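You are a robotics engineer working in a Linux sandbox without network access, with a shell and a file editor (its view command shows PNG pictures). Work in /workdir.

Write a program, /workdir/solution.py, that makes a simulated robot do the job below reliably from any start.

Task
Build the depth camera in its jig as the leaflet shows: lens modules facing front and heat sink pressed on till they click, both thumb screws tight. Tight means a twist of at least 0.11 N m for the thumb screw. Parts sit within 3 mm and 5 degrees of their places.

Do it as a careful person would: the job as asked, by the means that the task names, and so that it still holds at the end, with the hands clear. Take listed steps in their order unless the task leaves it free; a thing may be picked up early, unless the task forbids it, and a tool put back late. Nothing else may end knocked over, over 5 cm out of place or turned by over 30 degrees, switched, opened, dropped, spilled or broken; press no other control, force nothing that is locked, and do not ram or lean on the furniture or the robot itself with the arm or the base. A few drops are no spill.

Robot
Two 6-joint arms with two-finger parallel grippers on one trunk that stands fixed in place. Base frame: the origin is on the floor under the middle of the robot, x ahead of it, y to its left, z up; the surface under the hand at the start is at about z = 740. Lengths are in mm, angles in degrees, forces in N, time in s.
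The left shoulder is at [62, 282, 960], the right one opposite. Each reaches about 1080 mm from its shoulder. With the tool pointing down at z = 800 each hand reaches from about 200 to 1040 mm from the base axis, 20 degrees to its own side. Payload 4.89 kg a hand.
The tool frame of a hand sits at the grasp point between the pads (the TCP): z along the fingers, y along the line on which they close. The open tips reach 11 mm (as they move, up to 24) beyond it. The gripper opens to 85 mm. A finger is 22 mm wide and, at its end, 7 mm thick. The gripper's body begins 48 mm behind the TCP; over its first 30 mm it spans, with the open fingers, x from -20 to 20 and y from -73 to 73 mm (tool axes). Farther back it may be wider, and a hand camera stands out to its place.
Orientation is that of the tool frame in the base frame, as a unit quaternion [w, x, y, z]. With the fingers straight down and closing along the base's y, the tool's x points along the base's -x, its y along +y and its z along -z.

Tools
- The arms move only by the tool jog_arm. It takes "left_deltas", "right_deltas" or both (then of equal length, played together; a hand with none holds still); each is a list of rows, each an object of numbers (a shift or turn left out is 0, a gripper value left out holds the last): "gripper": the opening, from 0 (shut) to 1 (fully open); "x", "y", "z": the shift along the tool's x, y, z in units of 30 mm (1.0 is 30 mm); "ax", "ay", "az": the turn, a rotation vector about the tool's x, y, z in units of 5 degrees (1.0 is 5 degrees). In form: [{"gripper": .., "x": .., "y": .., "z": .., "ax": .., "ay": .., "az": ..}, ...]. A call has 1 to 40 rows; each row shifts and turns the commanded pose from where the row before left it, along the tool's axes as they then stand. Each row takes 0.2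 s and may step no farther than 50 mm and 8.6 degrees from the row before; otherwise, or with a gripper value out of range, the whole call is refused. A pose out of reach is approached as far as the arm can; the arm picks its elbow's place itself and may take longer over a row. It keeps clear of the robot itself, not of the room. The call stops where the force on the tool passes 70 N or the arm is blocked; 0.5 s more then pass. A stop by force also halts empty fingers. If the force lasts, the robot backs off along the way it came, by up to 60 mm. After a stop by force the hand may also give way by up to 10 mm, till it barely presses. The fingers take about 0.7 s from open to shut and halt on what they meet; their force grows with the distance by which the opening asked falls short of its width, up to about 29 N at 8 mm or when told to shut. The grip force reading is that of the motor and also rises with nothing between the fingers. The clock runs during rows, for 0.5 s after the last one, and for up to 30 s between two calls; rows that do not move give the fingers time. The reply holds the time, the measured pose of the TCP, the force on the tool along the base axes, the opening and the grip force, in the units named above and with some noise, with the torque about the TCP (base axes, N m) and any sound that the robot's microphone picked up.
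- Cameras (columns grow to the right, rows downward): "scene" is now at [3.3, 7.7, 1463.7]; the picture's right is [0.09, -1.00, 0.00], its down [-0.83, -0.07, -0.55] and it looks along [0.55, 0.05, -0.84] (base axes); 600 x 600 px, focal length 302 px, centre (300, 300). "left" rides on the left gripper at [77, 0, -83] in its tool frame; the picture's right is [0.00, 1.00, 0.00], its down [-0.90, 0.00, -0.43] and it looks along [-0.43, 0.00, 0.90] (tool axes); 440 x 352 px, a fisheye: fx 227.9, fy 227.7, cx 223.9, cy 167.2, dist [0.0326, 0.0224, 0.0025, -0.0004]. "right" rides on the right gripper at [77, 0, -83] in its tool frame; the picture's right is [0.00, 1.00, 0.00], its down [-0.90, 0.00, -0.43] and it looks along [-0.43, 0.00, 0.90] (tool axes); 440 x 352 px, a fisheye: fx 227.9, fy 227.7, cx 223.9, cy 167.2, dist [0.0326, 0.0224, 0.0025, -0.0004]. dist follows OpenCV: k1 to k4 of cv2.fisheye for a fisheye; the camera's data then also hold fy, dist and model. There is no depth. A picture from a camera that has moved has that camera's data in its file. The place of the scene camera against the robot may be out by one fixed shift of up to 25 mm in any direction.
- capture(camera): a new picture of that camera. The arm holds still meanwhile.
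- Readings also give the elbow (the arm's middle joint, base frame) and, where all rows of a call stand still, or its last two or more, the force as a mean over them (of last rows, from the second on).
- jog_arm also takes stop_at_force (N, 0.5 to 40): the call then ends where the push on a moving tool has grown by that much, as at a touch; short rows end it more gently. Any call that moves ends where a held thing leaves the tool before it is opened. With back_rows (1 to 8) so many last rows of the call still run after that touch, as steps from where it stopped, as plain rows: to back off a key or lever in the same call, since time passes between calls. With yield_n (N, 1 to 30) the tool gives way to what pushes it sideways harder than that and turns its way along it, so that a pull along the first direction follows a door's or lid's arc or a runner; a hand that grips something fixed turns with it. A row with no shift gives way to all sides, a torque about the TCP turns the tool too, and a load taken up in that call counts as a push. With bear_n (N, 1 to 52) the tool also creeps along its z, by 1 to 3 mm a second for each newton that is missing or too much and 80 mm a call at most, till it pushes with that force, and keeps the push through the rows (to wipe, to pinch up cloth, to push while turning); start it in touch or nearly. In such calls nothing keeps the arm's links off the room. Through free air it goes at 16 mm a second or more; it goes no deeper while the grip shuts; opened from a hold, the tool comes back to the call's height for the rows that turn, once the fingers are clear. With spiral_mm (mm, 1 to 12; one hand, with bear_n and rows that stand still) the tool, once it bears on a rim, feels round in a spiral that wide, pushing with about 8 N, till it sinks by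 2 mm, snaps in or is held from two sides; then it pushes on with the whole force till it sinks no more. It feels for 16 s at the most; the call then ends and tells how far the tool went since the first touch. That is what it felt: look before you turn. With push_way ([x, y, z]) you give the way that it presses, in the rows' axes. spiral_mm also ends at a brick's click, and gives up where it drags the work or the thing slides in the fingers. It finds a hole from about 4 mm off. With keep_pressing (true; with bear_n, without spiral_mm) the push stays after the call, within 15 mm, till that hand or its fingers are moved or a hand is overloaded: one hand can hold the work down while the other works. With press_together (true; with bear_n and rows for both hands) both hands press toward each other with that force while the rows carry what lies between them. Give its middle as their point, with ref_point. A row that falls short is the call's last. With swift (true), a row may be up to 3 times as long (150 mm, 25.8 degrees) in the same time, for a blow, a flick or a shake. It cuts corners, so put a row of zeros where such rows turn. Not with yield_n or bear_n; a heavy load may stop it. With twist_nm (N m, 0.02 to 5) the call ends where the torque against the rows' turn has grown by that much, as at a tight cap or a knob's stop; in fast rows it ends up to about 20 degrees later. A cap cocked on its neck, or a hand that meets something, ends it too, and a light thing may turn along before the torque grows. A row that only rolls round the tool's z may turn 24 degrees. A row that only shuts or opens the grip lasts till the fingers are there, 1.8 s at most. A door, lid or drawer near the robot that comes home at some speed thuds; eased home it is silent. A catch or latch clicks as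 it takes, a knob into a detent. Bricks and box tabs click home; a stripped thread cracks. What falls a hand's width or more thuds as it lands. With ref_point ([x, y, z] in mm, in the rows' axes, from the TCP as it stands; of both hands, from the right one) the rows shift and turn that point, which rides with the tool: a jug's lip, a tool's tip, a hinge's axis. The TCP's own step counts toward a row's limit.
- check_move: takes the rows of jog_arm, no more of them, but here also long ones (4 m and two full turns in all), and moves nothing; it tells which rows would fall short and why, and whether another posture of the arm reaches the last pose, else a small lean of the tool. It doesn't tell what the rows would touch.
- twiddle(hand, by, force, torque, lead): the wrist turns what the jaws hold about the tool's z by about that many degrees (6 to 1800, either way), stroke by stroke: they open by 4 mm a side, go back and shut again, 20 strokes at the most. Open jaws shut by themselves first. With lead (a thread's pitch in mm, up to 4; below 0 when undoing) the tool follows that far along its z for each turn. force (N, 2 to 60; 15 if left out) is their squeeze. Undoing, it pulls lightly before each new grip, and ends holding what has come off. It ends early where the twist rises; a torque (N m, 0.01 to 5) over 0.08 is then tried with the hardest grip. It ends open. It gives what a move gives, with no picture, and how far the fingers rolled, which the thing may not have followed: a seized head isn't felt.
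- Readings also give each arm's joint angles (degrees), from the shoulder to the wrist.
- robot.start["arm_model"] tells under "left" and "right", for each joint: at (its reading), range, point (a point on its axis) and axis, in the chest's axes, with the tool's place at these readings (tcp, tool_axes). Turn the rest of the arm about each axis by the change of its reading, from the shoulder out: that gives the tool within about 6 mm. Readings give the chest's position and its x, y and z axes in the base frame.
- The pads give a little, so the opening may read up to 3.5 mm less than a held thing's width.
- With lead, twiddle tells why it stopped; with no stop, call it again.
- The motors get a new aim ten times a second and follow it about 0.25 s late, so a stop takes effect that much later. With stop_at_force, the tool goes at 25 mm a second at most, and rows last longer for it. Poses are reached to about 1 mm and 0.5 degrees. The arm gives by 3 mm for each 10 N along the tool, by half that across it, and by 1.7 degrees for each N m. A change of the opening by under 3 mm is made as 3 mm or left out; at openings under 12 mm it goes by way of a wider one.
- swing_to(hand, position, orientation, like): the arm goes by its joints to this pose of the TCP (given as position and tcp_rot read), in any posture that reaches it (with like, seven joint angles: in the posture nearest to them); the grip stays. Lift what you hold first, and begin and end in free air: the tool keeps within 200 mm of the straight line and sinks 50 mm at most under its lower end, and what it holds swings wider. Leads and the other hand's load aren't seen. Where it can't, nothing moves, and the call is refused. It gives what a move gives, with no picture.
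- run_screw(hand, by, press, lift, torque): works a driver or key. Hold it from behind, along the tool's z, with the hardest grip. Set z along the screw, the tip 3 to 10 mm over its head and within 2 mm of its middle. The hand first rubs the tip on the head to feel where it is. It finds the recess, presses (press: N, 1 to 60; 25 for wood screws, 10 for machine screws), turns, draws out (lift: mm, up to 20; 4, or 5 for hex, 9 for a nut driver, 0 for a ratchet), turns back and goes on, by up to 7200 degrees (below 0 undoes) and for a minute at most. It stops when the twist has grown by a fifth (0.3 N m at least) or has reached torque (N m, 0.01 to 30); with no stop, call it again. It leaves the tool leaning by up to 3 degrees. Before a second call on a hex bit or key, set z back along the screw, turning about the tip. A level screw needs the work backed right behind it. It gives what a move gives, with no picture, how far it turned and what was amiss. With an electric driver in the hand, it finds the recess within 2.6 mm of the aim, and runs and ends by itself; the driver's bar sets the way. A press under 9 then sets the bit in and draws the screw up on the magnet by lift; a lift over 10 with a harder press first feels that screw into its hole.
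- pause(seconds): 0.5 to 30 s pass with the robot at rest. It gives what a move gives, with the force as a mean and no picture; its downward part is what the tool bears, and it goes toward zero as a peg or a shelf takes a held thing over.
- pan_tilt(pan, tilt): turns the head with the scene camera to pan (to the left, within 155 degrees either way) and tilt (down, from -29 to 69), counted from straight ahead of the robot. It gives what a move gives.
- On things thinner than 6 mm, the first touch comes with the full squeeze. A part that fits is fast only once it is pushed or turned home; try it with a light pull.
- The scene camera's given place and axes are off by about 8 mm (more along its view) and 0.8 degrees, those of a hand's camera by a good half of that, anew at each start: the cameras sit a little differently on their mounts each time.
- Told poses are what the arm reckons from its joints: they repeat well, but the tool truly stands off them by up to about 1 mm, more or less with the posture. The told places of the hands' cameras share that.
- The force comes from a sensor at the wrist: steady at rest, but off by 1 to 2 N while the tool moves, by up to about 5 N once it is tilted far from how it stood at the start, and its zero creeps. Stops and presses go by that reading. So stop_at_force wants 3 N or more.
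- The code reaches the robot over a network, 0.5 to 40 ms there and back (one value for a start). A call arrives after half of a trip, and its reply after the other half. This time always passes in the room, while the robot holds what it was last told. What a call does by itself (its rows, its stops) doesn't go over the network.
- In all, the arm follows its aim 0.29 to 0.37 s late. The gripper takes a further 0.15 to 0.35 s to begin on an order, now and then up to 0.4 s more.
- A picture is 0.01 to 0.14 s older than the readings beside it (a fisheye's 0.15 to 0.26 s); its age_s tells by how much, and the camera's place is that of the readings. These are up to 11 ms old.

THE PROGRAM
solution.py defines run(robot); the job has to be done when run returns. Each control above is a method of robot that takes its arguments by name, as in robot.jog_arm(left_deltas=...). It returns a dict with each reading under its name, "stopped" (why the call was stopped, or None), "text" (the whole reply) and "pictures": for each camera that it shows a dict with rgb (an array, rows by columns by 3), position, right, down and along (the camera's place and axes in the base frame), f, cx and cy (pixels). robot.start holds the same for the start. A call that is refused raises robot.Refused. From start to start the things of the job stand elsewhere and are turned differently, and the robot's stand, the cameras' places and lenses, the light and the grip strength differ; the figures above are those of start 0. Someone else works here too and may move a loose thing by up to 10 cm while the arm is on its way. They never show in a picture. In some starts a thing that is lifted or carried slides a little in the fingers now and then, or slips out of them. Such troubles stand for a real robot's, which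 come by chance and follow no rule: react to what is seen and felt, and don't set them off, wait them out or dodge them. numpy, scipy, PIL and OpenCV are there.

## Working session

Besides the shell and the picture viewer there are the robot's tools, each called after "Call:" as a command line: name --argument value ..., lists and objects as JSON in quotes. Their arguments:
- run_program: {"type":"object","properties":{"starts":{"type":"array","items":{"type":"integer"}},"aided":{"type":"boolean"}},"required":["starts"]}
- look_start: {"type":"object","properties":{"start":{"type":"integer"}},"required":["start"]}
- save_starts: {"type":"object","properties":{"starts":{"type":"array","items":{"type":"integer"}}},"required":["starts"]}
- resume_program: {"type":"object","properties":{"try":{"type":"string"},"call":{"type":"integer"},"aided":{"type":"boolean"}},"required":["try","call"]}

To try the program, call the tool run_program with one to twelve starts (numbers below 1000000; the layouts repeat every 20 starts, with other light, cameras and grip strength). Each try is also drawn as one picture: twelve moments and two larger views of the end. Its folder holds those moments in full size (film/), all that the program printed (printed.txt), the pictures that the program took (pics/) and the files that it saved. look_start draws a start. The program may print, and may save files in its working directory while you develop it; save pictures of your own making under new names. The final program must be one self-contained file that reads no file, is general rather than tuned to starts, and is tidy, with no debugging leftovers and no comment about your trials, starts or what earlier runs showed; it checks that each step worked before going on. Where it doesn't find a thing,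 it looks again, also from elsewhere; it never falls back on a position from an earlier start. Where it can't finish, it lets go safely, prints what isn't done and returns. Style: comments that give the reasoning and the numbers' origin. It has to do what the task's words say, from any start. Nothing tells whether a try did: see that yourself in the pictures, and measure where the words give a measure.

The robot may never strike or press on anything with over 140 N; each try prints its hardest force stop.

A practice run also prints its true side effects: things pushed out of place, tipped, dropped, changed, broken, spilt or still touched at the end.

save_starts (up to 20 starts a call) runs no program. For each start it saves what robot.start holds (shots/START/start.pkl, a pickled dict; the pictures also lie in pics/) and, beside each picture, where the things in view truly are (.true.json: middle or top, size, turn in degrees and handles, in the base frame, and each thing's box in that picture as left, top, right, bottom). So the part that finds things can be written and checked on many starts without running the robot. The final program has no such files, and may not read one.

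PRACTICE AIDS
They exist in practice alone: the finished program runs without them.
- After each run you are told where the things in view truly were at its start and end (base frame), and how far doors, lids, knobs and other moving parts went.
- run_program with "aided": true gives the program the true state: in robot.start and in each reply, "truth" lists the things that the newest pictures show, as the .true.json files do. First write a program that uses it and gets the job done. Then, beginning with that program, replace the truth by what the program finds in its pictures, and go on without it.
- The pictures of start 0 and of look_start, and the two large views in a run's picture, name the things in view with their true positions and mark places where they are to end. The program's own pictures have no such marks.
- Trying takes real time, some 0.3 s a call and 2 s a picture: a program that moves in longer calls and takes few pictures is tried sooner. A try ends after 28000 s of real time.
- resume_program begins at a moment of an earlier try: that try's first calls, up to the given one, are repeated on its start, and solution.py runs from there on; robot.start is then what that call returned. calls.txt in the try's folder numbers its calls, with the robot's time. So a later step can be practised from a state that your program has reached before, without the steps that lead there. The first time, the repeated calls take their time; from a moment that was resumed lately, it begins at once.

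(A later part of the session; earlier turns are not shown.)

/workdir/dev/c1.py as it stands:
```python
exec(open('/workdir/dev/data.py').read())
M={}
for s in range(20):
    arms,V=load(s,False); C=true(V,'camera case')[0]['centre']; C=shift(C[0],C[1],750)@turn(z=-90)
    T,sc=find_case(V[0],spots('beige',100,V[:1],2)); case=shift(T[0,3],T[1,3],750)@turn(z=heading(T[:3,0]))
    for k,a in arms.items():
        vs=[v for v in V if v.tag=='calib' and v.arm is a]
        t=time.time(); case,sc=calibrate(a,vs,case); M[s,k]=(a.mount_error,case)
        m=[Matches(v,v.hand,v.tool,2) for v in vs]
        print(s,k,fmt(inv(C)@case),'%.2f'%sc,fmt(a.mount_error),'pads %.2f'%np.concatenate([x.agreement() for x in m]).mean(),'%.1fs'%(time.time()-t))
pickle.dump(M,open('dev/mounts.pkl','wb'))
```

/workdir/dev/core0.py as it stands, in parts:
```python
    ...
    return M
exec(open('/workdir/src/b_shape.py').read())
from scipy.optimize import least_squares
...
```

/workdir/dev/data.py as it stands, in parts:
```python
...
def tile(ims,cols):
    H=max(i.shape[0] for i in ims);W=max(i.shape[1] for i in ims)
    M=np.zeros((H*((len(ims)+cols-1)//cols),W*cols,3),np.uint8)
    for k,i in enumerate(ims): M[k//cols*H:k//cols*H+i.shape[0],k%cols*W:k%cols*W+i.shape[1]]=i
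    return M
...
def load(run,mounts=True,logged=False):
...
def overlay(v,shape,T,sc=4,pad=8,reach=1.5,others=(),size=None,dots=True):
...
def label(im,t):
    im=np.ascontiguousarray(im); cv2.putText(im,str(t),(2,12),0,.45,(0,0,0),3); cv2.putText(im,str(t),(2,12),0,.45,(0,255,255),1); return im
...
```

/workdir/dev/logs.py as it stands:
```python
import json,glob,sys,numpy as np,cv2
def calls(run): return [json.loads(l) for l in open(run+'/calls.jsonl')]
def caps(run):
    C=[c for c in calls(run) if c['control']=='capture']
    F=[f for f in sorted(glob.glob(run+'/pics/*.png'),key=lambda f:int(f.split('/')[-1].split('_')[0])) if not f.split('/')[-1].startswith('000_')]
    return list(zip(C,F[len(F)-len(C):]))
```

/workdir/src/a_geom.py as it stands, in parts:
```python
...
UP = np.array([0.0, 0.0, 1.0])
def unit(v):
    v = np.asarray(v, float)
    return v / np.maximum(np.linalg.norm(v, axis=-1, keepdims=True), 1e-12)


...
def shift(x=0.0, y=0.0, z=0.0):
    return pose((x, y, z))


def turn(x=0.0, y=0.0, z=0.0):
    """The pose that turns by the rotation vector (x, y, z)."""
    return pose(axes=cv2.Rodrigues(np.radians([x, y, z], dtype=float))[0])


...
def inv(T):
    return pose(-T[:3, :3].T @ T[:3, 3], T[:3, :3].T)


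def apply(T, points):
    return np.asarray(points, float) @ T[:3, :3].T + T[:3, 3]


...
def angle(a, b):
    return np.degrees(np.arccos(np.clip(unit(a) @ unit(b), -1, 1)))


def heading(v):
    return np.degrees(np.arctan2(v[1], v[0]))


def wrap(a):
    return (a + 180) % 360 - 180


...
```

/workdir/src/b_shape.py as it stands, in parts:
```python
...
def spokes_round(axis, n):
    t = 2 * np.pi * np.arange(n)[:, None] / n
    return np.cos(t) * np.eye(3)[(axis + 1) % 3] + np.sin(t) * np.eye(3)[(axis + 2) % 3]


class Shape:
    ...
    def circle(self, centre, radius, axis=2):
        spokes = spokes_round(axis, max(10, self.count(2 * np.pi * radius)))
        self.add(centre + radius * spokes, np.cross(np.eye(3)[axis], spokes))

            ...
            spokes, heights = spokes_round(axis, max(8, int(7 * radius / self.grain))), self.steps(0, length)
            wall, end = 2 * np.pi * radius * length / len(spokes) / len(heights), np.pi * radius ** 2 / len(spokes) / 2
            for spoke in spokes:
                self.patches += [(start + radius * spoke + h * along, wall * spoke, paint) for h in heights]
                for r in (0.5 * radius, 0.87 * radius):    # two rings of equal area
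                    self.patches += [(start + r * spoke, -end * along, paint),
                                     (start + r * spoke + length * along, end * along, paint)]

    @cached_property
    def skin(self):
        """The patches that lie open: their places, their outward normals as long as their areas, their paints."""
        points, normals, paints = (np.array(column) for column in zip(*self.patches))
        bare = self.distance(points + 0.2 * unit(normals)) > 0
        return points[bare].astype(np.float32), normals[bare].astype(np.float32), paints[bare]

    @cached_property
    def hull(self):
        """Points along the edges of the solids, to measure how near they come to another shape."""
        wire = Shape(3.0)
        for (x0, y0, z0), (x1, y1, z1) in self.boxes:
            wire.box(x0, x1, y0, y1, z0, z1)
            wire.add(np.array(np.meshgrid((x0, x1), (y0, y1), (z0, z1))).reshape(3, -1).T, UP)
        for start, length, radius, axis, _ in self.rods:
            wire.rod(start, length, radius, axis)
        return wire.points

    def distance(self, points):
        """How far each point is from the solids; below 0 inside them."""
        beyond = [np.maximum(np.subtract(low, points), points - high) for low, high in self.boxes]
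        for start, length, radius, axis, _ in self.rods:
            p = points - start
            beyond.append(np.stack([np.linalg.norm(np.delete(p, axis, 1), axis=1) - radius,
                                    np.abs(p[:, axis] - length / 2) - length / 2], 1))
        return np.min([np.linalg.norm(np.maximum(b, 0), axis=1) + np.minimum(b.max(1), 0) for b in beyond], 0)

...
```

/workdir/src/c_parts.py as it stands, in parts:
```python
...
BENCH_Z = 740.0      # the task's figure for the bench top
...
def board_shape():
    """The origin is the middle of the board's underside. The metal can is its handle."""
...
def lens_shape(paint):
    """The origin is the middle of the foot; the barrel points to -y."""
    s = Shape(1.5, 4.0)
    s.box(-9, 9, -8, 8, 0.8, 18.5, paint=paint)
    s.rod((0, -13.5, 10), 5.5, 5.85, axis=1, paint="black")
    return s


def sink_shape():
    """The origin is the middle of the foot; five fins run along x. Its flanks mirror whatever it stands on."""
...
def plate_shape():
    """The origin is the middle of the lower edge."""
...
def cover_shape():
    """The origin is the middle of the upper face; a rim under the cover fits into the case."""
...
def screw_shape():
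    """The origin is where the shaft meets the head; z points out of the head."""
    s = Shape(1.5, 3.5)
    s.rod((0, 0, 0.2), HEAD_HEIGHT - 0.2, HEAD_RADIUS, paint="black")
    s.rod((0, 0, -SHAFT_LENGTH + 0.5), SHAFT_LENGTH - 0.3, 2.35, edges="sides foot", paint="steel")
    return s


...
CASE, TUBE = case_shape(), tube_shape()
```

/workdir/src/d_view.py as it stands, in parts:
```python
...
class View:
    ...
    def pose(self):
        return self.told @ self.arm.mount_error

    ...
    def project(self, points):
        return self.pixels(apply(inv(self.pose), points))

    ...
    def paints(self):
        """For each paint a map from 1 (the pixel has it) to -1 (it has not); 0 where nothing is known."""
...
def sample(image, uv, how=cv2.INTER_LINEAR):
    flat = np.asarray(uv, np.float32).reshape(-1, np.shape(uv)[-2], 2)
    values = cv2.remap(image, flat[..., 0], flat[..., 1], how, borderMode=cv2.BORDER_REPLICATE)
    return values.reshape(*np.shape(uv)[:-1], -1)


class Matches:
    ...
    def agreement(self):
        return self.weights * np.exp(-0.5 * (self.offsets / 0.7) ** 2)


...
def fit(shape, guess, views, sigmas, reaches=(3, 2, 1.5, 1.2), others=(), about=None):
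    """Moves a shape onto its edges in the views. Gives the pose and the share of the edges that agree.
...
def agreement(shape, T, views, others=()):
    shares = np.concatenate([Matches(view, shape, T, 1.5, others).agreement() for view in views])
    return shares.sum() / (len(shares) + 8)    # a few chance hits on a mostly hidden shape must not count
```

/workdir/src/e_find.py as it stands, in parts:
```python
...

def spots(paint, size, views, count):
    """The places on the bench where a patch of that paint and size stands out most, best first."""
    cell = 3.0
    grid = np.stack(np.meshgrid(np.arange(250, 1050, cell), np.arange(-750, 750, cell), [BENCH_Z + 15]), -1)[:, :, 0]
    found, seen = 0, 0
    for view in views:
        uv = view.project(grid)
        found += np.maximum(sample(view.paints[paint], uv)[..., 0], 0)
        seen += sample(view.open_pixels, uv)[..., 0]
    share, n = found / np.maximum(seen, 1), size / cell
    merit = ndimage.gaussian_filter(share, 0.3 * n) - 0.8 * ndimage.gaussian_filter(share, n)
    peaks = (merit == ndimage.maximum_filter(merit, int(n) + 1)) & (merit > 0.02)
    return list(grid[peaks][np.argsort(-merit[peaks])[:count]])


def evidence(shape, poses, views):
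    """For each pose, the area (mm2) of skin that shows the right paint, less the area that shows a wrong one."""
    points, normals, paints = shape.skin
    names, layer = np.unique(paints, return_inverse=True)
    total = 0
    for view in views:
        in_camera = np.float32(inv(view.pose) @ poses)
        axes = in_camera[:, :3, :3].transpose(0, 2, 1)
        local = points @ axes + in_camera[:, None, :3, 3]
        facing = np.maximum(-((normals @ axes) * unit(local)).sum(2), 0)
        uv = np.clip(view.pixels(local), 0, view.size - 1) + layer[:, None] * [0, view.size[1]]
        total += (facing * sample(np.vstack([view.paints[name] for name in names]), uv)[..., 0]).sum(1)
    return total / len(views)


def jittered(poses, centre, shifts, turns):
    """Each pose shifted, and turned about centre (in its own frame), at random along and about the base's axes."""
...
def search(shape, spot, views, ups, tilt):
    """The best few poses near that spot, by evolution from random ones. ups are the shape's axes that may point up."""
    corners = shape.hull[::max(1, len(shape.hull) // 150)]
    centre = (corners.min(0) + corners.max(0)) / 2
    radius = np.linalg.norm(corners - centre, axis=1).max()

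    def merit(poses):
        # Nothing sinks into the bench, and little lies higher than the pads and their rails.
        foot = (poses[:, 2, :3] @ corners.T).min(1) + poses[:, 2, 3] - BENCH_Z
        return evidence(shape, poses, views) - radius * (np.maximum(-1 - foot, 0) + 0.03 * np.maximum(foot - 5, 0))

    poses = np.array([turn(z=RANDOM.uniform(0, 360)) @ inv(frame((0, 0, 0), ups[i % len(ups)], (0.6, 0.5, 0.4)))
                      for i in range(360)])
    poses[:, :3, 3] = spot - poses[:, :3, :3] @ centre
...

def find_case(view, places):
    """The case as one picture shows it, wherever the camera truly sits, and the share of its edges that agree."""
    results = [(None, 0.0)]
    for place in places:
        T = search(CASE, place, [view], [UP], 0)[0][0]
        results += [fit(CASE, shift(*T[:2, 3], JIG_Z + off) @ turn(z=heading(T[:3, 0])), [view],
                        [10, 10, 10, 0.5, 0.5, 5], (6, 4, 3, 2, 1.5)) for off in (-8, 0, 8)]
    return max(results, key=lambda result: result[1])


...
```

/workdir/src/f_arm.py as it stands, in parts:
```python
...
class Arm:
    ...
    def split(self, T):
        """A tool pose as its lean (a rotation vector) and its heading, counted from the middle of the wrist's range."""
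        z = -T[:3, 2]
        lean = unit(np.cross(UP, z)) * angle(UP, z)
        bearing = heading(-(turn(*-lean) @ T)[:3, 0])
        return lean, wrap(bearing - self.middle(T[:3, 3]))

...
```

```bash
cd /workdir
cat > dev/k.py <<'E'
X,Y=np.eye(3)[:2]
def about(c,T): return shift(*c)@T@shift(*-np.array(c))
KINDS={}
KINDS['board']=dict(shape=board_shape(),paint='green',size=80,ups=[UP],tilt=15,twins=[],true='circuit board',arm='left')
for c in('red','yellow','blue'): KINDS[c]=dict(shape=lens_shape(c),paint=c,size=18,ups=[UP,UP,UP,-Y],tilt=25,twins=[about((0,0,9.5),turn(y=a)) for a in(90,180,270)],true='lens module',arm='left')
KINDS['sink']=dict(shape=sink_shape(),paint='fins',size=24,ups=[UP,UP,Y],tilt=15,twins=[],true='heat sink',arm='left')
KINDS['plate']=dict(shape=plate_shape(),paint='teal',size=40,ups=[UP,Y],tilt=10,twins=[],true='face plate',arm='right')
KINDS['cover']=dict(shape=cover_shape(),paint='beige',size=100,ups=[UP],tilt=10,twins=[turn(z=180)],true='camera cover',arm='right')
KINDS['screw']=dict(shape=screw_shape(),paint='black',size=18,ups=[UP,-UP,X,X],tilt=25,twins=[],true='thumb screw',arm='right')
def centre(sh): return (sh.hull.min(0)+sh.hull.max(0))/2
def truths(V,name):
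    d={}
    for v in V:
        for t in v.truth:
            if t['name']==name: d.setdefault(tuple(t['centre']),t)
    return list(d.values())
E
cat > dev/c4.py <<'E'
exec(open('/workdir/dev/data.py').read()); exec(open('/workdir/dev/k.py').read())
for s in range(20):
    arms,V=load(s); line='%2d'%s
    for n,k in KINDS.items():
        vs=[v for v in V if v.tag in('survey','first') and v.arm is arms[k['arm']]]
        tr=truths(vs,k['true']); case=arms['left'].case
        sp=[p for p in spots(k['paint'],k['size'],vs,30) if CASE.distance(apply(inv(case),p[None])*[1,1,0]-[0,0,5])[0]>0 and -240<p[0]-case[0,3]<300]
        hit=[i for i,p in enumerate(sp) if any(np.linalg.norm(p[:2]-t['centre'][:2])<max(12,.35*k['size']) for t in tr)]
        line+=' %s%s'%(n,hit[:2 if n=='screw' else 1])
    print(line)
E
python3 dev/c4.py
```

```text
 0 board[0] red[0] yellow[0] blue[0] sink[9] plate[1] cover[0] screw[0, 1]
 1 board[0] red[0] yellow[0] blue[0] sink[9] plate[] cover[0] screw[0, 1]
 2 board[0] red[0] yellow[0] blue[0] sink[] plate[0] cover[0] screw[0, 1]
 3 board[0] red[0] yellow[0] blue[0] sink[12] plate[0] cover[0] screw[0, 1]
 4 board[0] red[0] yellow[0] blue[0] sink[11] plate[] cover[0] screw[0, 1]
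 5 board[0] red[0] yellow[0] blue[0] sink[14] plate[] cover[0] screw[0, 1]
 6 board[0] red[0] yellow[0] blue[0] sink[1] plate[1] cover[0] screw[0, 1]
 7 board[0] red[0] yellow[0] blue[0] sink[] plate[1] cover[0] screw[0, 1]
 8 board[0] red[0] yellow[0] blue[0] sink[8] plate[] cover[0] screw[0, 1]
 9 board[0] red[0] yellow[0] blue[0] sink[23] plate[] cover[0] screw[0, 1]
10 board[0] red[0] yellow[0] blue[0] sink[10] plate[0] cover[0] screw[0, 1]
11 board[0] red[0] yellow[0] blue[0] sink[6] plate[0] cover[0] screw[0, 1]
12 board[0] red[0] yellow[0] blue[0] sink[8] plate[0] cover[0] screw[0, 1]
13 board[0] red[0] yellow[0] blue[0] sink[2] plate[] cover[0] screw[0, 1]
14 board[0] red[0] yellow[0] blue[0] sink[9] plate[1] cover[0] screw[0, 1]
15 board[0] red[0] yellow[0] blue[0] sink[20] plate[1] cover[0] screw[0, 1]
16 board[0] red[0] yellow[0] blue[0] sink[14] plate[] cover[0] screw[0, 1]
17 board[0] red[0] yellow[0] blue[0] sink[15] plate[] cover[0] screw[0, 1]
18 board[0] red[0] yellow[0] blue[0] sink[15] plate[] cover[0] screw[0, 1]
19 board[0] red[0] yellow[0] blue[0] sink[15] plate[0] cover[0] screw[0, 1]
```

```bash
cd /workdir && cat > /tmp/a.py <<'E'
exec(open('/workdir/dev/data.py').read()); exec(open('/workdir/dev/k.py').read())
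ims=[]
for s,n in ((2,'sink'),(7,'sink'),(9,'sink'),(15,'sink'),(1,'plate'),(5,'plate'),(8,'plate'),(16,'plate')):
    arms,V=load(s); k=KINDS[n]
    vs=[v for v in V if v.tag=='survey' and v.arm is arms[k['arm']]]
    v=vs[n=='sink']; m=cv2.cvtColor((127+127*v.paints[k['paint']]).astype(np.uint8),cv2.COLOR_GRAY2BGR)
    for i,p in enumerate(spots(k['paint'],k['size'],vs,8)):
        cv2.circle(m,tuple(v.project(p[None])[0].astype(int)),9,(0,0,255),1)
    ims+=[v.rgb[::-1,::-1,::-1],m[::-1,::-1]]
cv2.imwrite('v/m.png',tile(ims,4))
E
python3 /tmp/a.py
```

```text
(no output)
```

View /workdir/v/m.png

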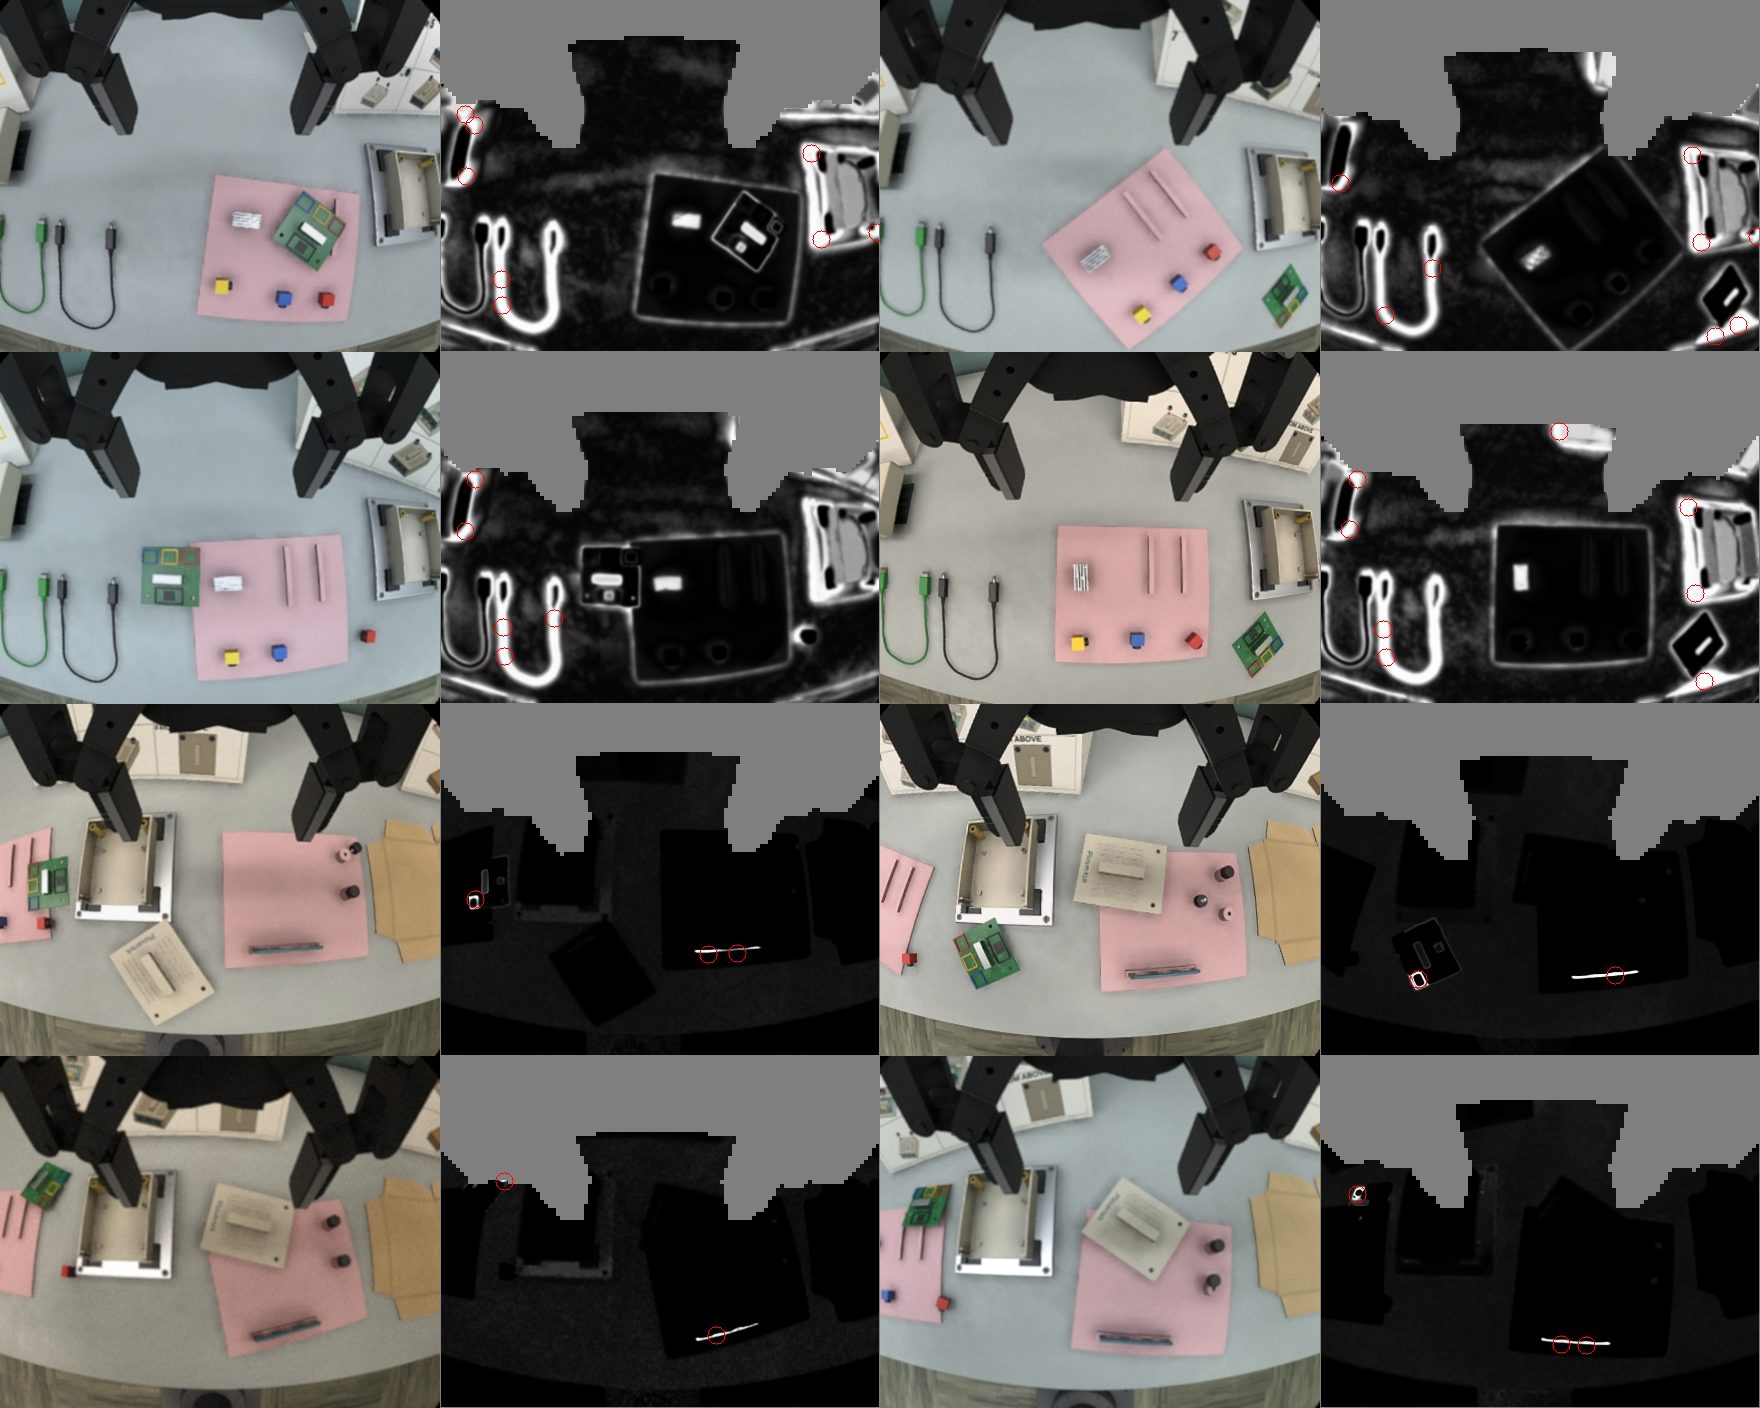

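```bash
cd /workdir && python3 - <<'E'
p='src/e_find.py'; s=open(p).read()
a=s.index('def spots'); b=s.index('def evidence')
s=s[:a]+'''def spots(paint, size, views):
    """The places on the bench where a patch of that paint and length stands out, best first."""
    cell = 3.0
    grid = np.stack(np.meshgrid(np.arange(250, 1050, cell), np.arange(-750, 750, cell), [BENCH_Z + 15]), -1)[:, :, 0]
    found, seen = 0, 0
    for view in views:
        uv = view.project(grid)
        # Flat lines of sight smear every upright thing over the bench, so they count for little.
        weight = np.clip(unit(view.pose[:3, 3] - grid)[..., 2] - 0.55, 0, 0.3)
        found += weight * np.maximum(sample(view.paints[paint], uv)[..., 0], 0)
        seen += weight * sample(view.open_pixels, uv)[..., 0]
    share = ndimage.gaussian_filter(found / np.maximum(seen, 0.2), 0.25 * size / cell)
    # A lead or a long edge of the same colour goes on beyond the patch.
    ring = [ndimage.shift(share, spoke[:2] * (0.85 * size + 8) / cell, order=0) for spoke in spokes_round(2, 16)]
    merit = share - 0.7 * np.max(ring, 0)
    peaks = (share == ndimage.maximum_filter(share, int(size / cell))) & (merit > 0.01)
    return list(grid[peaks][np.argsort(-merit[peaks])])


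'''+s[b:]
open(p,'w').write(s)
p='dev/k.py'; s=open(p).read()
s=s.replace("paint='fins',size=24","paint='fins',size=36").replace("paint='teal',size=40","paint='teal',size=94")
open(p,'w').write(s)
E
sed -i "s/,vs,30) if/,vs) if/" dev/c4.py; sed -i "s/spots('beige',100,V\[:1\],2)/spots('beige',100,V[:1])[:3]/" dev/c1.py; python3 dev/c4.py
```

```text
 0 board[0] red[0] yellow[0] blue[0] sink[0] plate[0] cover[0] screw[0, 1]
 1 board[0] red[0] yellow[0] blue[0] sink[0] plate[0] cover[0] screw[0, 2]
 2 board[0] red[0] yellow[0] blue[0] sink[5] plate[0] cover[0] screw[0, 1]
 3 board[0] red[0] yellow[0] blue[0] sink[1] plate[0] cover[0] screw[0, 1]
 4 board[0] red[0] yellow[0] blue[0] sink[0] plate[0] cover[0] screw[0, 1]
 5 board[0] red[0] yellow[0] blue[0] sink[2] plate[0] cover[0] screw[0, 1]
 6 board[0] red[0] yellow[0] blue[0] sink[0] plate[1] cover[0] screw[0, 1]
 7 board[0] red[0] yellow[0] blue[0] sink[13] plate[1] cover[0] screw[0, 1]
 8 board[0] red[0] yellow[0] blue[0] sink[0] plate[0] cover[0] screw[0, 1]
 9 board[0] red[0] yellow[0] blue[0] sink[3] plate[0] cover[0] screw[0, 1]
10 board[0] red[0] yellow[0] blue[0] sink[3] plate[0] cover[0] screw[0, 1]
11 board[0] red[0] yellow[0] blue[0] sink[0] plate[0] cover[0] screw[0, 1]
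12 board[0] red[0] yellow[0] blue[0] sink[0] plate[0] cover[0] screw[0, 1]
13 board[0] red[0] yellow[0] blue[0] sink[0] plate[1] cover[0] screw[0, 1]
14 board[0] red[0] yellow[0] blue[0] sink[0] plate[0] cover[0] screw[0, 1]
15 board[0] red[0] yellow[0] blue[0] sink[2] plate[0] cover[0] screw[0, 1]
16 board[0] red[0] yellow[0] blue[0] sink[1] plate[0] cover[0] screw[0, 1]
17 board[0] red[0] yellow[0] blue[0] sink[3] plate[1] cover[1] screw[0, 1]
18 board[0] red[0] yellow[0] blue[0] sink[2] plate[0] cover[0] screw[0, 1]
19 board[0] red[0] yellow[0] blue[0] sink[3] plate[0] cover[0] screw[0, 1]
```

```bash
cd /workdir && cat > dev/c5.py <<'E'
exec(open('/workdir/dev/data.py').read()); exec(open('/workdir/dev/k.py').read())
n=sys.argv[1]; ims=[]; R={}
for s in range(20):
    arms,V=load(s); k=KINDS[n]; sh=k['shape']; c=centre(sh)
    tags=sorted({v.tag for v in V if v.tag.startswith('close:'+k['true'])})
    for tag in tags:
        vs=[v for v in V if v.tag==tag]; P=np.array(eval(tag.split(':')[2]))
        if k['true']=='lens module' and sample(vs[1].paints[n],vs[1].project(P[None]+[0,0,5])[None])[0,0,0]<0: continue
        tr=[t for t in truths(vs,k['true']) if np.linalg.norm(P-t['centre'])<3]
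        t0=time.time(); poses,m=search(sh,P+[3,-2,0],vs,k['ups'],k['tilt'])
        fits=[fit(sh,T@tw,vs,[2,2,2,5,5,5],about=T@shift(*c)) for T in poses[:2] for tw in [np.eye(4)]+k['twins']]
        T,sc=max(fits,key=lambda f:f[1]); R[s,tag]=T
        t=tr[0] if tr else dict(yaw=0,tilt=-1)
        print(s,'d',np.round(apply(T,c)-P,1),'yaw %.1f'%wrap(heading(T[:3,0])-t['yaw']),'tilt %.1f/%s'%(angle(T[:3,2],UP),t['tilt']),'m',np.round(m[:2]),'sc',np.round([f[1] for f in fits],2),'views',np.round([agreement(sh,T,[v]) for v in vs],2),'%.1fs'%(time.time()-t0))
        ims.append(label(overlay(vs[0],sh,T,size=200),s))
cv2.imwrite('v/m.png',tile(ims,8)); pickle.dump(R,open(f'/tmp/R_{n}.pkl','wb'))
E
(python3 dev/c5.py board > /tmp/o1.txt & python3 dev/c5.py cover > /tmp/o2.txt; wait; cat /tmp/o1.txt /tmp/o2.txt)
```

```text
0 d [0.  0.6 0.8] yaw -0.5 tilt 4.3/4 m [2569. 2564.] sc [0.81 0.81] views [0.75 0.84 0.81] 0.7s
1 d [-0.2 -0.2  0. ] yaw -0.3 tilt 9.4/9 m [2463. 2459.] sc [0.67 0.75] views [0.71 0.78 0.73] 0.7s
2 d [-0.4  0.8 -2.2] yaw 0.6 tilt 2.5/0 m [2513. 2500.] sc [0.58 0.56] views [0.56 0.59 0.56] 0.7s
3 d [-0.2 -0.2  0.5] yaw 0.4 tilt 12.9/13 m [2005. 1999.] sc [0.76 0.77] views [0.74 0.79 0.75] 0.8s
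4 d [ 0.7 -0.1  1. ] yaw 0.7 tilt 2.8/3 m [2830. 2823.] sc [0.81 0.81] views [0.8  0.84 0.76] 0.8s
5 d [0.9 0.1 0.9] yaw -0.4 tilt 4.9/6 m [2768. 2743.] sc [0.7 0.7] views [0.7  0.72 0.66] 0.8s
6 d [0.3 0.5 0.5] yaw 0.1 tilt 4.4/5 m [3433. 3407.] sc [0.79 0.79] views [0.75 0.83 0.77] 0.8s
7 d [ 0.8 -0.9  0.3] yaw 0.3 tilt 1.1/0 m [2822. 2817.] sc [0.67 0.66] views [0.65 0.66 0.68] 0.8s
8 d [-0.8  0.8  0.6] yaw 0.3 tilt 10.4/10 m [1845. 1840.] sc [0.77 0.77] views [0.76 0.79 0.75] 0.8s
9 d [0.3 0.3 0.6] yaw 0.6 tilt 3.6/4 m [2484. 2480.] sc [0.73 0.73] views [0.72 0.75 0.68] 0.8s
10 d [-0.5 -0.7  0.7] yaw 0.2 tilt 4.5/5 m [3006. 2998.] sc [0.73 0.73] views [0.66 0.72 0.78] 0.8s
11 d [-0.3  0.5  0.3] yaw -0.1 tilt 4.0/4 m [2472. 2438.] sc [0.83 0.83] views [0.81 0.85 0.79] 0.8s
12 d [-0.4  1.8  0.7] yaw -0.2 tilt 12.1/12 m [2240. 2225.] sc [0.82 0.35] views [0.8  0.86 0.77] 0.7s
13 d [ 0.  -0.7  1.2] yaw 0.3 tilt 0.5/0 m [2794. 2792.] sc [0.83 0.83] views [0.79 0.86 0.81] 0.7s
14 d [-1.2  1.5  0.5] yaw -0.1 tilt 12.1/11 m [2282. 2271.] sc [0.66 0.63] views [0.6  0.74 0.62] 0.8s
15 d [1.1 0.3 1.1] yaw 0.1 tilt 0.7/0 m [3023. 3019.] sc [0.81 0.81] views [0.78 0.8  0.82] 0.9s
16 d [ 0.4 -0.4  1. ] yaw 0.2 tilt 14.6/15 m [1780. 1748.] sc [0.67 0.38] views [0.62 0.75 0.64] 0.8s
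17 d [-0.1  0.6 -1.3] yaw -0.8 tilt 3.7/4 m [2552. 2544.] sc [0.72 0.72] views [0.74 0.72 0.69] 0.8s
18 d [ 0.2 -0.5  0.6] yaw 0.3 tilt 3.6/3 m [2369. 2366.] sc [0.73 0.73] views [0.71 0.74 0.73] 0.8s
19 d [ 0.1 -1.  -3. ] yaw 0.0 tilt 3.0/0 m [2531. 2520.] sc [0.59 0.59] views [0.53 0.7  0.52] 0.8s
0 d [ 0.1 -0.2  0.8] yaw 0.3 tilt 3.0/3 m [10736. 10730.] sc [0.67 0.83 0.67 0.83] views [0.8  0.86 0.79] 0.7s
1 d [ 0.4 -0.2  1.2] yaw 0.5 tilt 3.3/3 m [9941. 9928.] sc [0.87 0.69 0.87 0.69] views [0.85 0.87 0.83] 0.6s
2 d [0.5 0.3 0.2] yaw -0.1 tilt 0.1/0 m [10678. 10674.] sc [0.65 0.84 0.84 0.65] views [0.84 0.86 0.78] 0.7s
3 d [-0.3 -0.2  0.1] yaw 0.5 tilt 0.2/0 m [10451. 10432.] sc [0.64 0.81 0.64 0.81] views [0.81 0.84 0.74] 0.7s
4 d [ 0.5 -0.1  0. ] yaw 0.4 tilt 0.2/0 m [10406. 10402.] sc [0.87 0.67 0.67 0.87] views [0.88 0.85 0.84] 0.7s
5 d [ 0.6 -0.5  0.7] yaw 0.7 tilt 2.7/3 m [10662. 10654.] sc [0.72 0.9  0.72 0.9 ] views [0.89 0.92 0.84] 0.8s
6 d [0.5 0.8 0.4] yaw 0.2 tilt 3.1/3 m [10706. 10699.] sc [0.9 0.7 0.9 0.7] views [0.86 0.92 0.86] 0.7s
7 d [-0.1 -0.3 -0.9] yaw -0.2 tilt 0.2/0 m [10260. 10258.] sc [0.58 0.77 0.77 0.58] views [0.74 0.83 0.72] 0.7s
8 d [-0.   0.6 -0.2] yaw 0.3 tilt 0.3/0 m [10599. 10588.] sc [0.8  0.64 0.8  0.64] views [0.78 0.77 0.79] 0.8s
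9 d [-0.5 -0.3  0.8] yaw 0.3 tilt 0.1/0 m [10836. 10834.] sc [0.67 0.86 0.86 0.67] views [0.79 0.84 0.89] 0.7s
10 d [0.4 0.9 0.9] yaw 0.1 tilt 0.2/0 m [10751. 10742.] sc [0.8  0.63 0.63 0.8 ] views [0.75 0.84 0.77] 0.7s
11 d [ 0.4 -0.4  0.9] yaw -0.5 tilt 3.4/3 m [10793. 10786.] sc [0.69 0.86 0.69 0.86] views [0.85 0.89 0.8 ] 0.7s
12 d [ 0.4 -0.3 -0.2] yaw 0.4 tilt 0.0/0 m [10793. 10772.] sc [0.83 0.66 0.66 0.83] views [0.78 0.87 0.8 ] 0.7s
13 d [-0.   0.7  0.5] yaw 0.4 tilt 0.3/0 m [9826. 9810.] sc [0.78 0.62 0.78 0.62] views [0.75 0.72 0.83] 0.7s
14 d [-0.5  0.3  0.4] yaw 0.1 tilt 2.9/3 m [10217. 10191.] sc [0.89 0.7  0.7  0.89] views [0.88 0.89 0.85] 0.6s
15 d [ 0.  -0.7 -0. ] yaw 0.2 tilt 0.2/0 m [10862. 10842.] sc [0.81 0.64 0.81 0.64] views [0.78 0.81 0.8 ] 0.7s
16 d [-0.2  0.2  0.1] yaw 0.1 tilt 0.1/0 m [10801. 10779.] sc [0.83 0.66 0.83 0.66] views [0.79 0.85 0.82] 0.7s
17 d [-0.5 -0.2  0.9] yaw -0.2 tilt 2.3/3 m [8013. 8007.] sc [0.89 0.71 0.89 0.71] views [0.86 0.83 0.91] 0.7s
18 d [-0.7  0.3  0.4] yaw 0.1 tilt 0.2/0 m [10650. 10645.] sc [0.85 0.67 0.67 0.85] views [0.86 0.85 0.8 ] 0.7s
19 d [-0.3 -0.5 -3. ] yaw -0.1 tilt 0.2/5 m [10569. 10568.] sc [0.43 0.35 0.43 0.35] views [0.4  0.54 0.33] 0.7s
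```

```bash
cd /workdir && python3 - <<'E'
p='src/b_shape.py'; s=open(p).read()
s=s.replace('''    def distance(self, points):''','''    @cached_property
    def centre(self):
        return (self.hull.min(0) + self.hull.max(0)) / 2

    @cached_property
    def radius(self):
        return np.linalg.norm(self.hull - self.centre, axis=1).max()

    def distance(self, points):''')
open(p,'w').write(s)
p='src/e_find.py'; s=open(p).read()
s=s.replace('''    corners = shape.hull[::max(1, len(shape.hull) // 150)]
    centre = (corners.min(0) + corners.max(0)) / 2
    radius = np.linalg.norm(corners - centre, axis=1).max()
''','''    corners, centre, radius = shape.hull[::max(1, len(shape.hull) // 150)], shape.centre, shape.radius
''')
s=s.replace('''

def find_case''','''

def settle(shape, guesses, views, others=()):
    """The best edge fit from any of the guesses, and then from shaken copies of it: edges side by side can trap a fit."""
    def best(poses):
        return max((fit(shape, T, views, [3, 3, 3, 6, 6, 6], (4, 3, 2, 1.5, 1.2), others, T @ shift(*shape.centre))
                    for T in poses), key=lambda result: result[1])

    T = best(guesses)[0]
    return best([T, shift(z=3) @ T, shift(z=-3) @ T, *jittered(np.array([T] * 5), shape.centre, (1, 1, 2), 3)])


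def find_case''')
open(p,'w').write(s)
p='dev/c5.py'; s=open(p).read()
s=s.replace('''        fits=[fit(sh,T@tw,vs,[2,2,2,5,5,5],about=T@shift(*c)) for T in poses[:2] for tw in [np.eye(4)]+k['twins']]
        T,sc=max(fits,key=lambda f:f[1]); R[s,tag]=T''','''        T,sc=settle(sh,[T@tw for T in poses[:2] for tw in [np.eye(4)]+k['twins']],vs); R[s,tag]=T''').replace("'sc',np.round([f[1] for f in fits],2),","")
open(p,'w').write(s)
E
(python3 dev/c5.py board > /tmp/o1.txt & python3 dev/c5.py cover > /tmp/o2.txt; wait; cat /tmp/o1.txt /tmp/o2.txt | grep -E '^(2|19|17|14|7) '; python3 dev/c5.py sink > /tmp/o1.txt & python3 dev/c5.py plate > /tmp/o2.txt; wait; cat /tmp/o1.txt /tmp/o2.txt)
```

```text
2 d [-0.2  0.5  0.5] yaw 0.3 tilt 0.3/0 m [2526. 2517.] views [0.67 0.79 0.72] 1.8s
7 d [ 0.8 -0.9  0.3] yaw 0.2 tilt 1.2/0 m [2820. 2812.] views [0.65 0.66 0.69] 1.5s
14 d [-1.2  1.2  1.2] yaw -0.2 tilt 11.0/11 m [2432. 2420.] views [0.71 0.89 0.74] 1.3s
17 d [-0.3  0.8 -0.1] yaw -0.5 tilt 4.7/4 m [2533. 2532.] views [0.74 0.82 0.71] 1.5s
19 d [ 0.1 -0.9  0.8] yaw 0.1 tilt 0.3/0 m [2532. 2522.] views [0.81 0.89 0.74] 1.5s
2 d [0.5 0.3 0.3] yaw -0.1 tilt 0.2/0 m [10672. 10671.] views [0.84 0.86 0.78] 1.2s
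7 d [-0.1 -0.3 -0.8] yaw -0.2 tilt 0.1/0 m [10259. 10254.] views [0.74 0.83 0.71] 1.1s
14 d [-0.5  0.3  0.4] yaw 0.1 tilt 2.9/3 m [10213. 10208.] views [0.88 0.89 0.85] 1.0s
17 d [-0.5 -0.2  0.9] yaw -0.2 tilt 2.3/3 m [8032. 8017.] views [0.86 0.84 0.91] 0.9s
19 d [ 0.7 -0.4  1. ] yaw 0.1 tilt 5.2/5 m [10561. 10558.] views [0.8  0.92 0.85] 0.9s
0 d [0.1 0.2 0.2] yaw -0.1 tilt 1.5/0 m [1213. 1212.] views [0.85 0.84 0.82] 0.8s
1 d [-0.9 -0.6 -0.1] yaw 0.2 tilt 1.2/0 m [1242. 1239.] views [0.8  0.85 0.84] 0.9s
2 d [-0.1  0.6  0.5] yaw 0.8 tilt 1.1/0 m [1214. 1214.] views [0.79 0.88 0.75] 0.9s
3 d [-0.1 -0.3  0.5] yaw 0.1 tilt 1.2/0 m [1208. 1207.] views [0.81 0.83 0.85] 0.9s
4 d [1.1 0.3 1.4] yaw -179.7 tilt 0.4/0 m [1139. 1134.] views [0.87 0.8  0.77] 0.9s
5 d [ 0.2 -0.5  0.3] yaw -0.3 tilt 0.3/0 m [1222. 1221.] views [0.64 0.88 0.79] 0.9s
6 d [-0.5  0.5 -0.5] yaw 0.3 tilt 1.9/0 m [1244. 1242.] views [0.81 0.84 0.84] 0.9s
7 d [ 0.7 -0.7  0. ] yaw 0.5 tilt 0.4/0 m [1102. 1100.] views [0.68 0.8  0.8 ] 0.9s
8 d [ 0.1  0.1 -0.1] yaw 0.4 tilt 0.9/0 m [1234. 1233.] views [0.79 0.86 0.82] 0.9s
9 d [ 0.7  1.3 -0.2] yaw 0.1 tilt 0.3/0 m [1189. 1188.] views [0.78 0.84 0.84] 0.9s
10 d [-0.2 -0.3 -0.6] yaw 0.6 tilt 0.6/0 m [1150. 1148.] views [0.78 0.88 0.81] 0.9s
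11 d [ 0.4  0.6 -0.7] yaw -179.5 tilt 1.3/0 m [1257. 1256.] views [0.83 0.87 0.85] 0.9s
12 d [-1.2  1.5 -0.6] yaw 179.7 tilt 1.3/0 m [1236. 1234.] views [0.86 0.91 0.88] 0.8s
13 d [-0.5 -0.5  0.2] yaw 179.9 tilt 1.0/0 m [1224. 1224.] views [0.86 0.9  0.81] 0.8s
14 d [-1.8  0.   1.1] yaw 0.6 tilt 1.5/0 m [1227. 1225.] views [0.79 0.81 0.85] 0.8s
15 d [0.1 0.5 1.2] yaw -179.7 tilt 0.1/0 m [1226. 1226.] views [0.83 0.89 0.84] 0.8s
16 d [ 1.  -0.8 -0.3] yaw -0.1 tilt 0.6/0 m [1250. 1248.] views [0.79 0.9  0.83] 0.9s
17 d [-0.2  0.2 -0. ] yaw 179.9 tilt 1.2/0 m [1242. 1239.] views [0.8  0.87 0.8 ] 0.9s
18 d [-0.1 -0.4  0.6] yaw 0.2 tilt 1.7/0 m [1206. 1203.] views [0.82 0.85 0.83] 0.9s
19 d [ 1.  -0.6 -0.6] yaw 179.9 tilt 1.8/0 m [1228. 1223.] views [0.78 0.89 0.8 ] 0.8s
0 d [ 2.1 -1.  -1.9] yaw 178.8 tilt 6.5/0 m [288. 286.] views [0.58 0.68 0.52] 1.0s
1 d [ 2.8  0.5 -2.1] yaw -179.7 tilt 6.3/0 m [307. 306.] views [0.57 0.62 0.58] 1.0s
2 d [ 3.6 -1.1 -3.9] yaw -0.1 tilt 7.8/0 m [367. 367.] views [0.42 0.82 0.43] 0.9s
3 d [ 2.1  1.1 -2.6] yaw 1.3 tilt 6.2/0 m [300. 299.] views [0.58 0.61 0.63] 0.9s
4 d [-0.2 -0.1 -2. ] yaw 179.5 tilt 0.8/0 m [331. 325.] views [0.72 0.74 0.59] 0.9s
5 d [ 0.4 -0.8 -0.4] yaw 0.4 tilt 0.6/0 m [333. 331.] views [0.67 0.69 0.66] 0.9s
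6 d [ 1.9 -0.9 -1.6] yaw -0.7 tilt 5.8/0 m [326. 323.] views [0.6  0.63 0.59] 0.9s
7 d [ 1.9 -0.7 -2.5] yaw -0.5 tilt 6.4/0 m [223. 220.] views [0.62 0.73 0.48] 0.9s
8 d [ 2.1  1.3 -2.1] yaw 179.0 tilt 7.2/0 m [313. 307.] views [0.43 0.73 0.61] 0.9s
9 d [ 1.9 -1.  -1.6] yaw -179.8 tilt 7.2/0 m [392. 390.] views [0.59 0.8  0.42] 0.9s
10 d [ 2.6  1.7 -2. ] yaw -179.4 tilt 6.5/0 m [365. 361.] views [0.54 0.66 0.58] 0.9s
11 d [ 3.1 -0.4 -1.5] yaw 178.8 tilt 7.5/0 m [307. 304.] views [0.62 0.71 0.4 ] 0.9s
12 d [ 2.1  1.4 -3.1] yaw 0.6 tilt 6.3/0 m [278. 278.] views [0.52 0.65 0.61] 0.9s
13 d [ 3.  -0.3 -2.6] yaw 179.5 tilt 8.7/0 m [353. 350.] views [0.57 0.8  0.39] 1.0s
14 d [ 0.2  0.7 -1.6] yaw 0.1 tilt 0.2/0 m [248. 238.] views [0.75 0.66 0.78] 1.0s
15 d [ 2.8  0.2 -1.3] yaw -0.9 tilt 8.5/0 m [390. 389.] views [0.49 0.8  0.61] 1.0s
16 d [ 0.1  0.6 -1.5] yaw -179.9 tilt 0.5/0 m [361. 359.] views [0.6  0.52 0.64] 1.0s
17 d [ 2.8  0.  -1.7] yaw 179.3 tilt 5.6/0 m [356. 349.] views [0.59 0.6  0.59] 1.0s
18 d [ 2.3  0.8 -2.3] yaw -179.7 tilt 7.1/0 m [225. 217.] views [0.42 0.81 0.5 ] 1.0s
19 d [ 2.7  0.  -1.6] yaw 0.1 tilt 5.1/0 m [394. 390.] views [0.62 0.63 0.49] 1.0s
```

```bash
cd /workdir && cat > /tmp/a.py <<'E'
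exec(open('/workdir/dev/data.py').read()); exec(open('/workdir/dev/k.py').read())
R=pickle.load(open('/tmp/R_plate.pkl','rb')); ims=[]; sh=KINDS['plate']['shape']
for (s,tag),T in R.items():
    if s not in(2,14): continue
    arms,V=load(s); vs=[v for v in V if v.tag==tag]
    for v in vs: ims.append(overlay(v,sh,T,size=500))
    for v in vs:
        v.rgb=cv2.cvtColor((127+127*v.paints['teal']).astype(np.uint8),cv2.COLOR_GRAY2BGR); ims.append(overlay(v,sh,T,size=500,dots=False))
cv2.imwrite('v/m.png',cv2.resize(tile(ims,3),None,fx=.8,fy=.8,interpolation=cv2.INTER_AREA))
E
python3 /tmp/a.py
```

```text
(no output)
```

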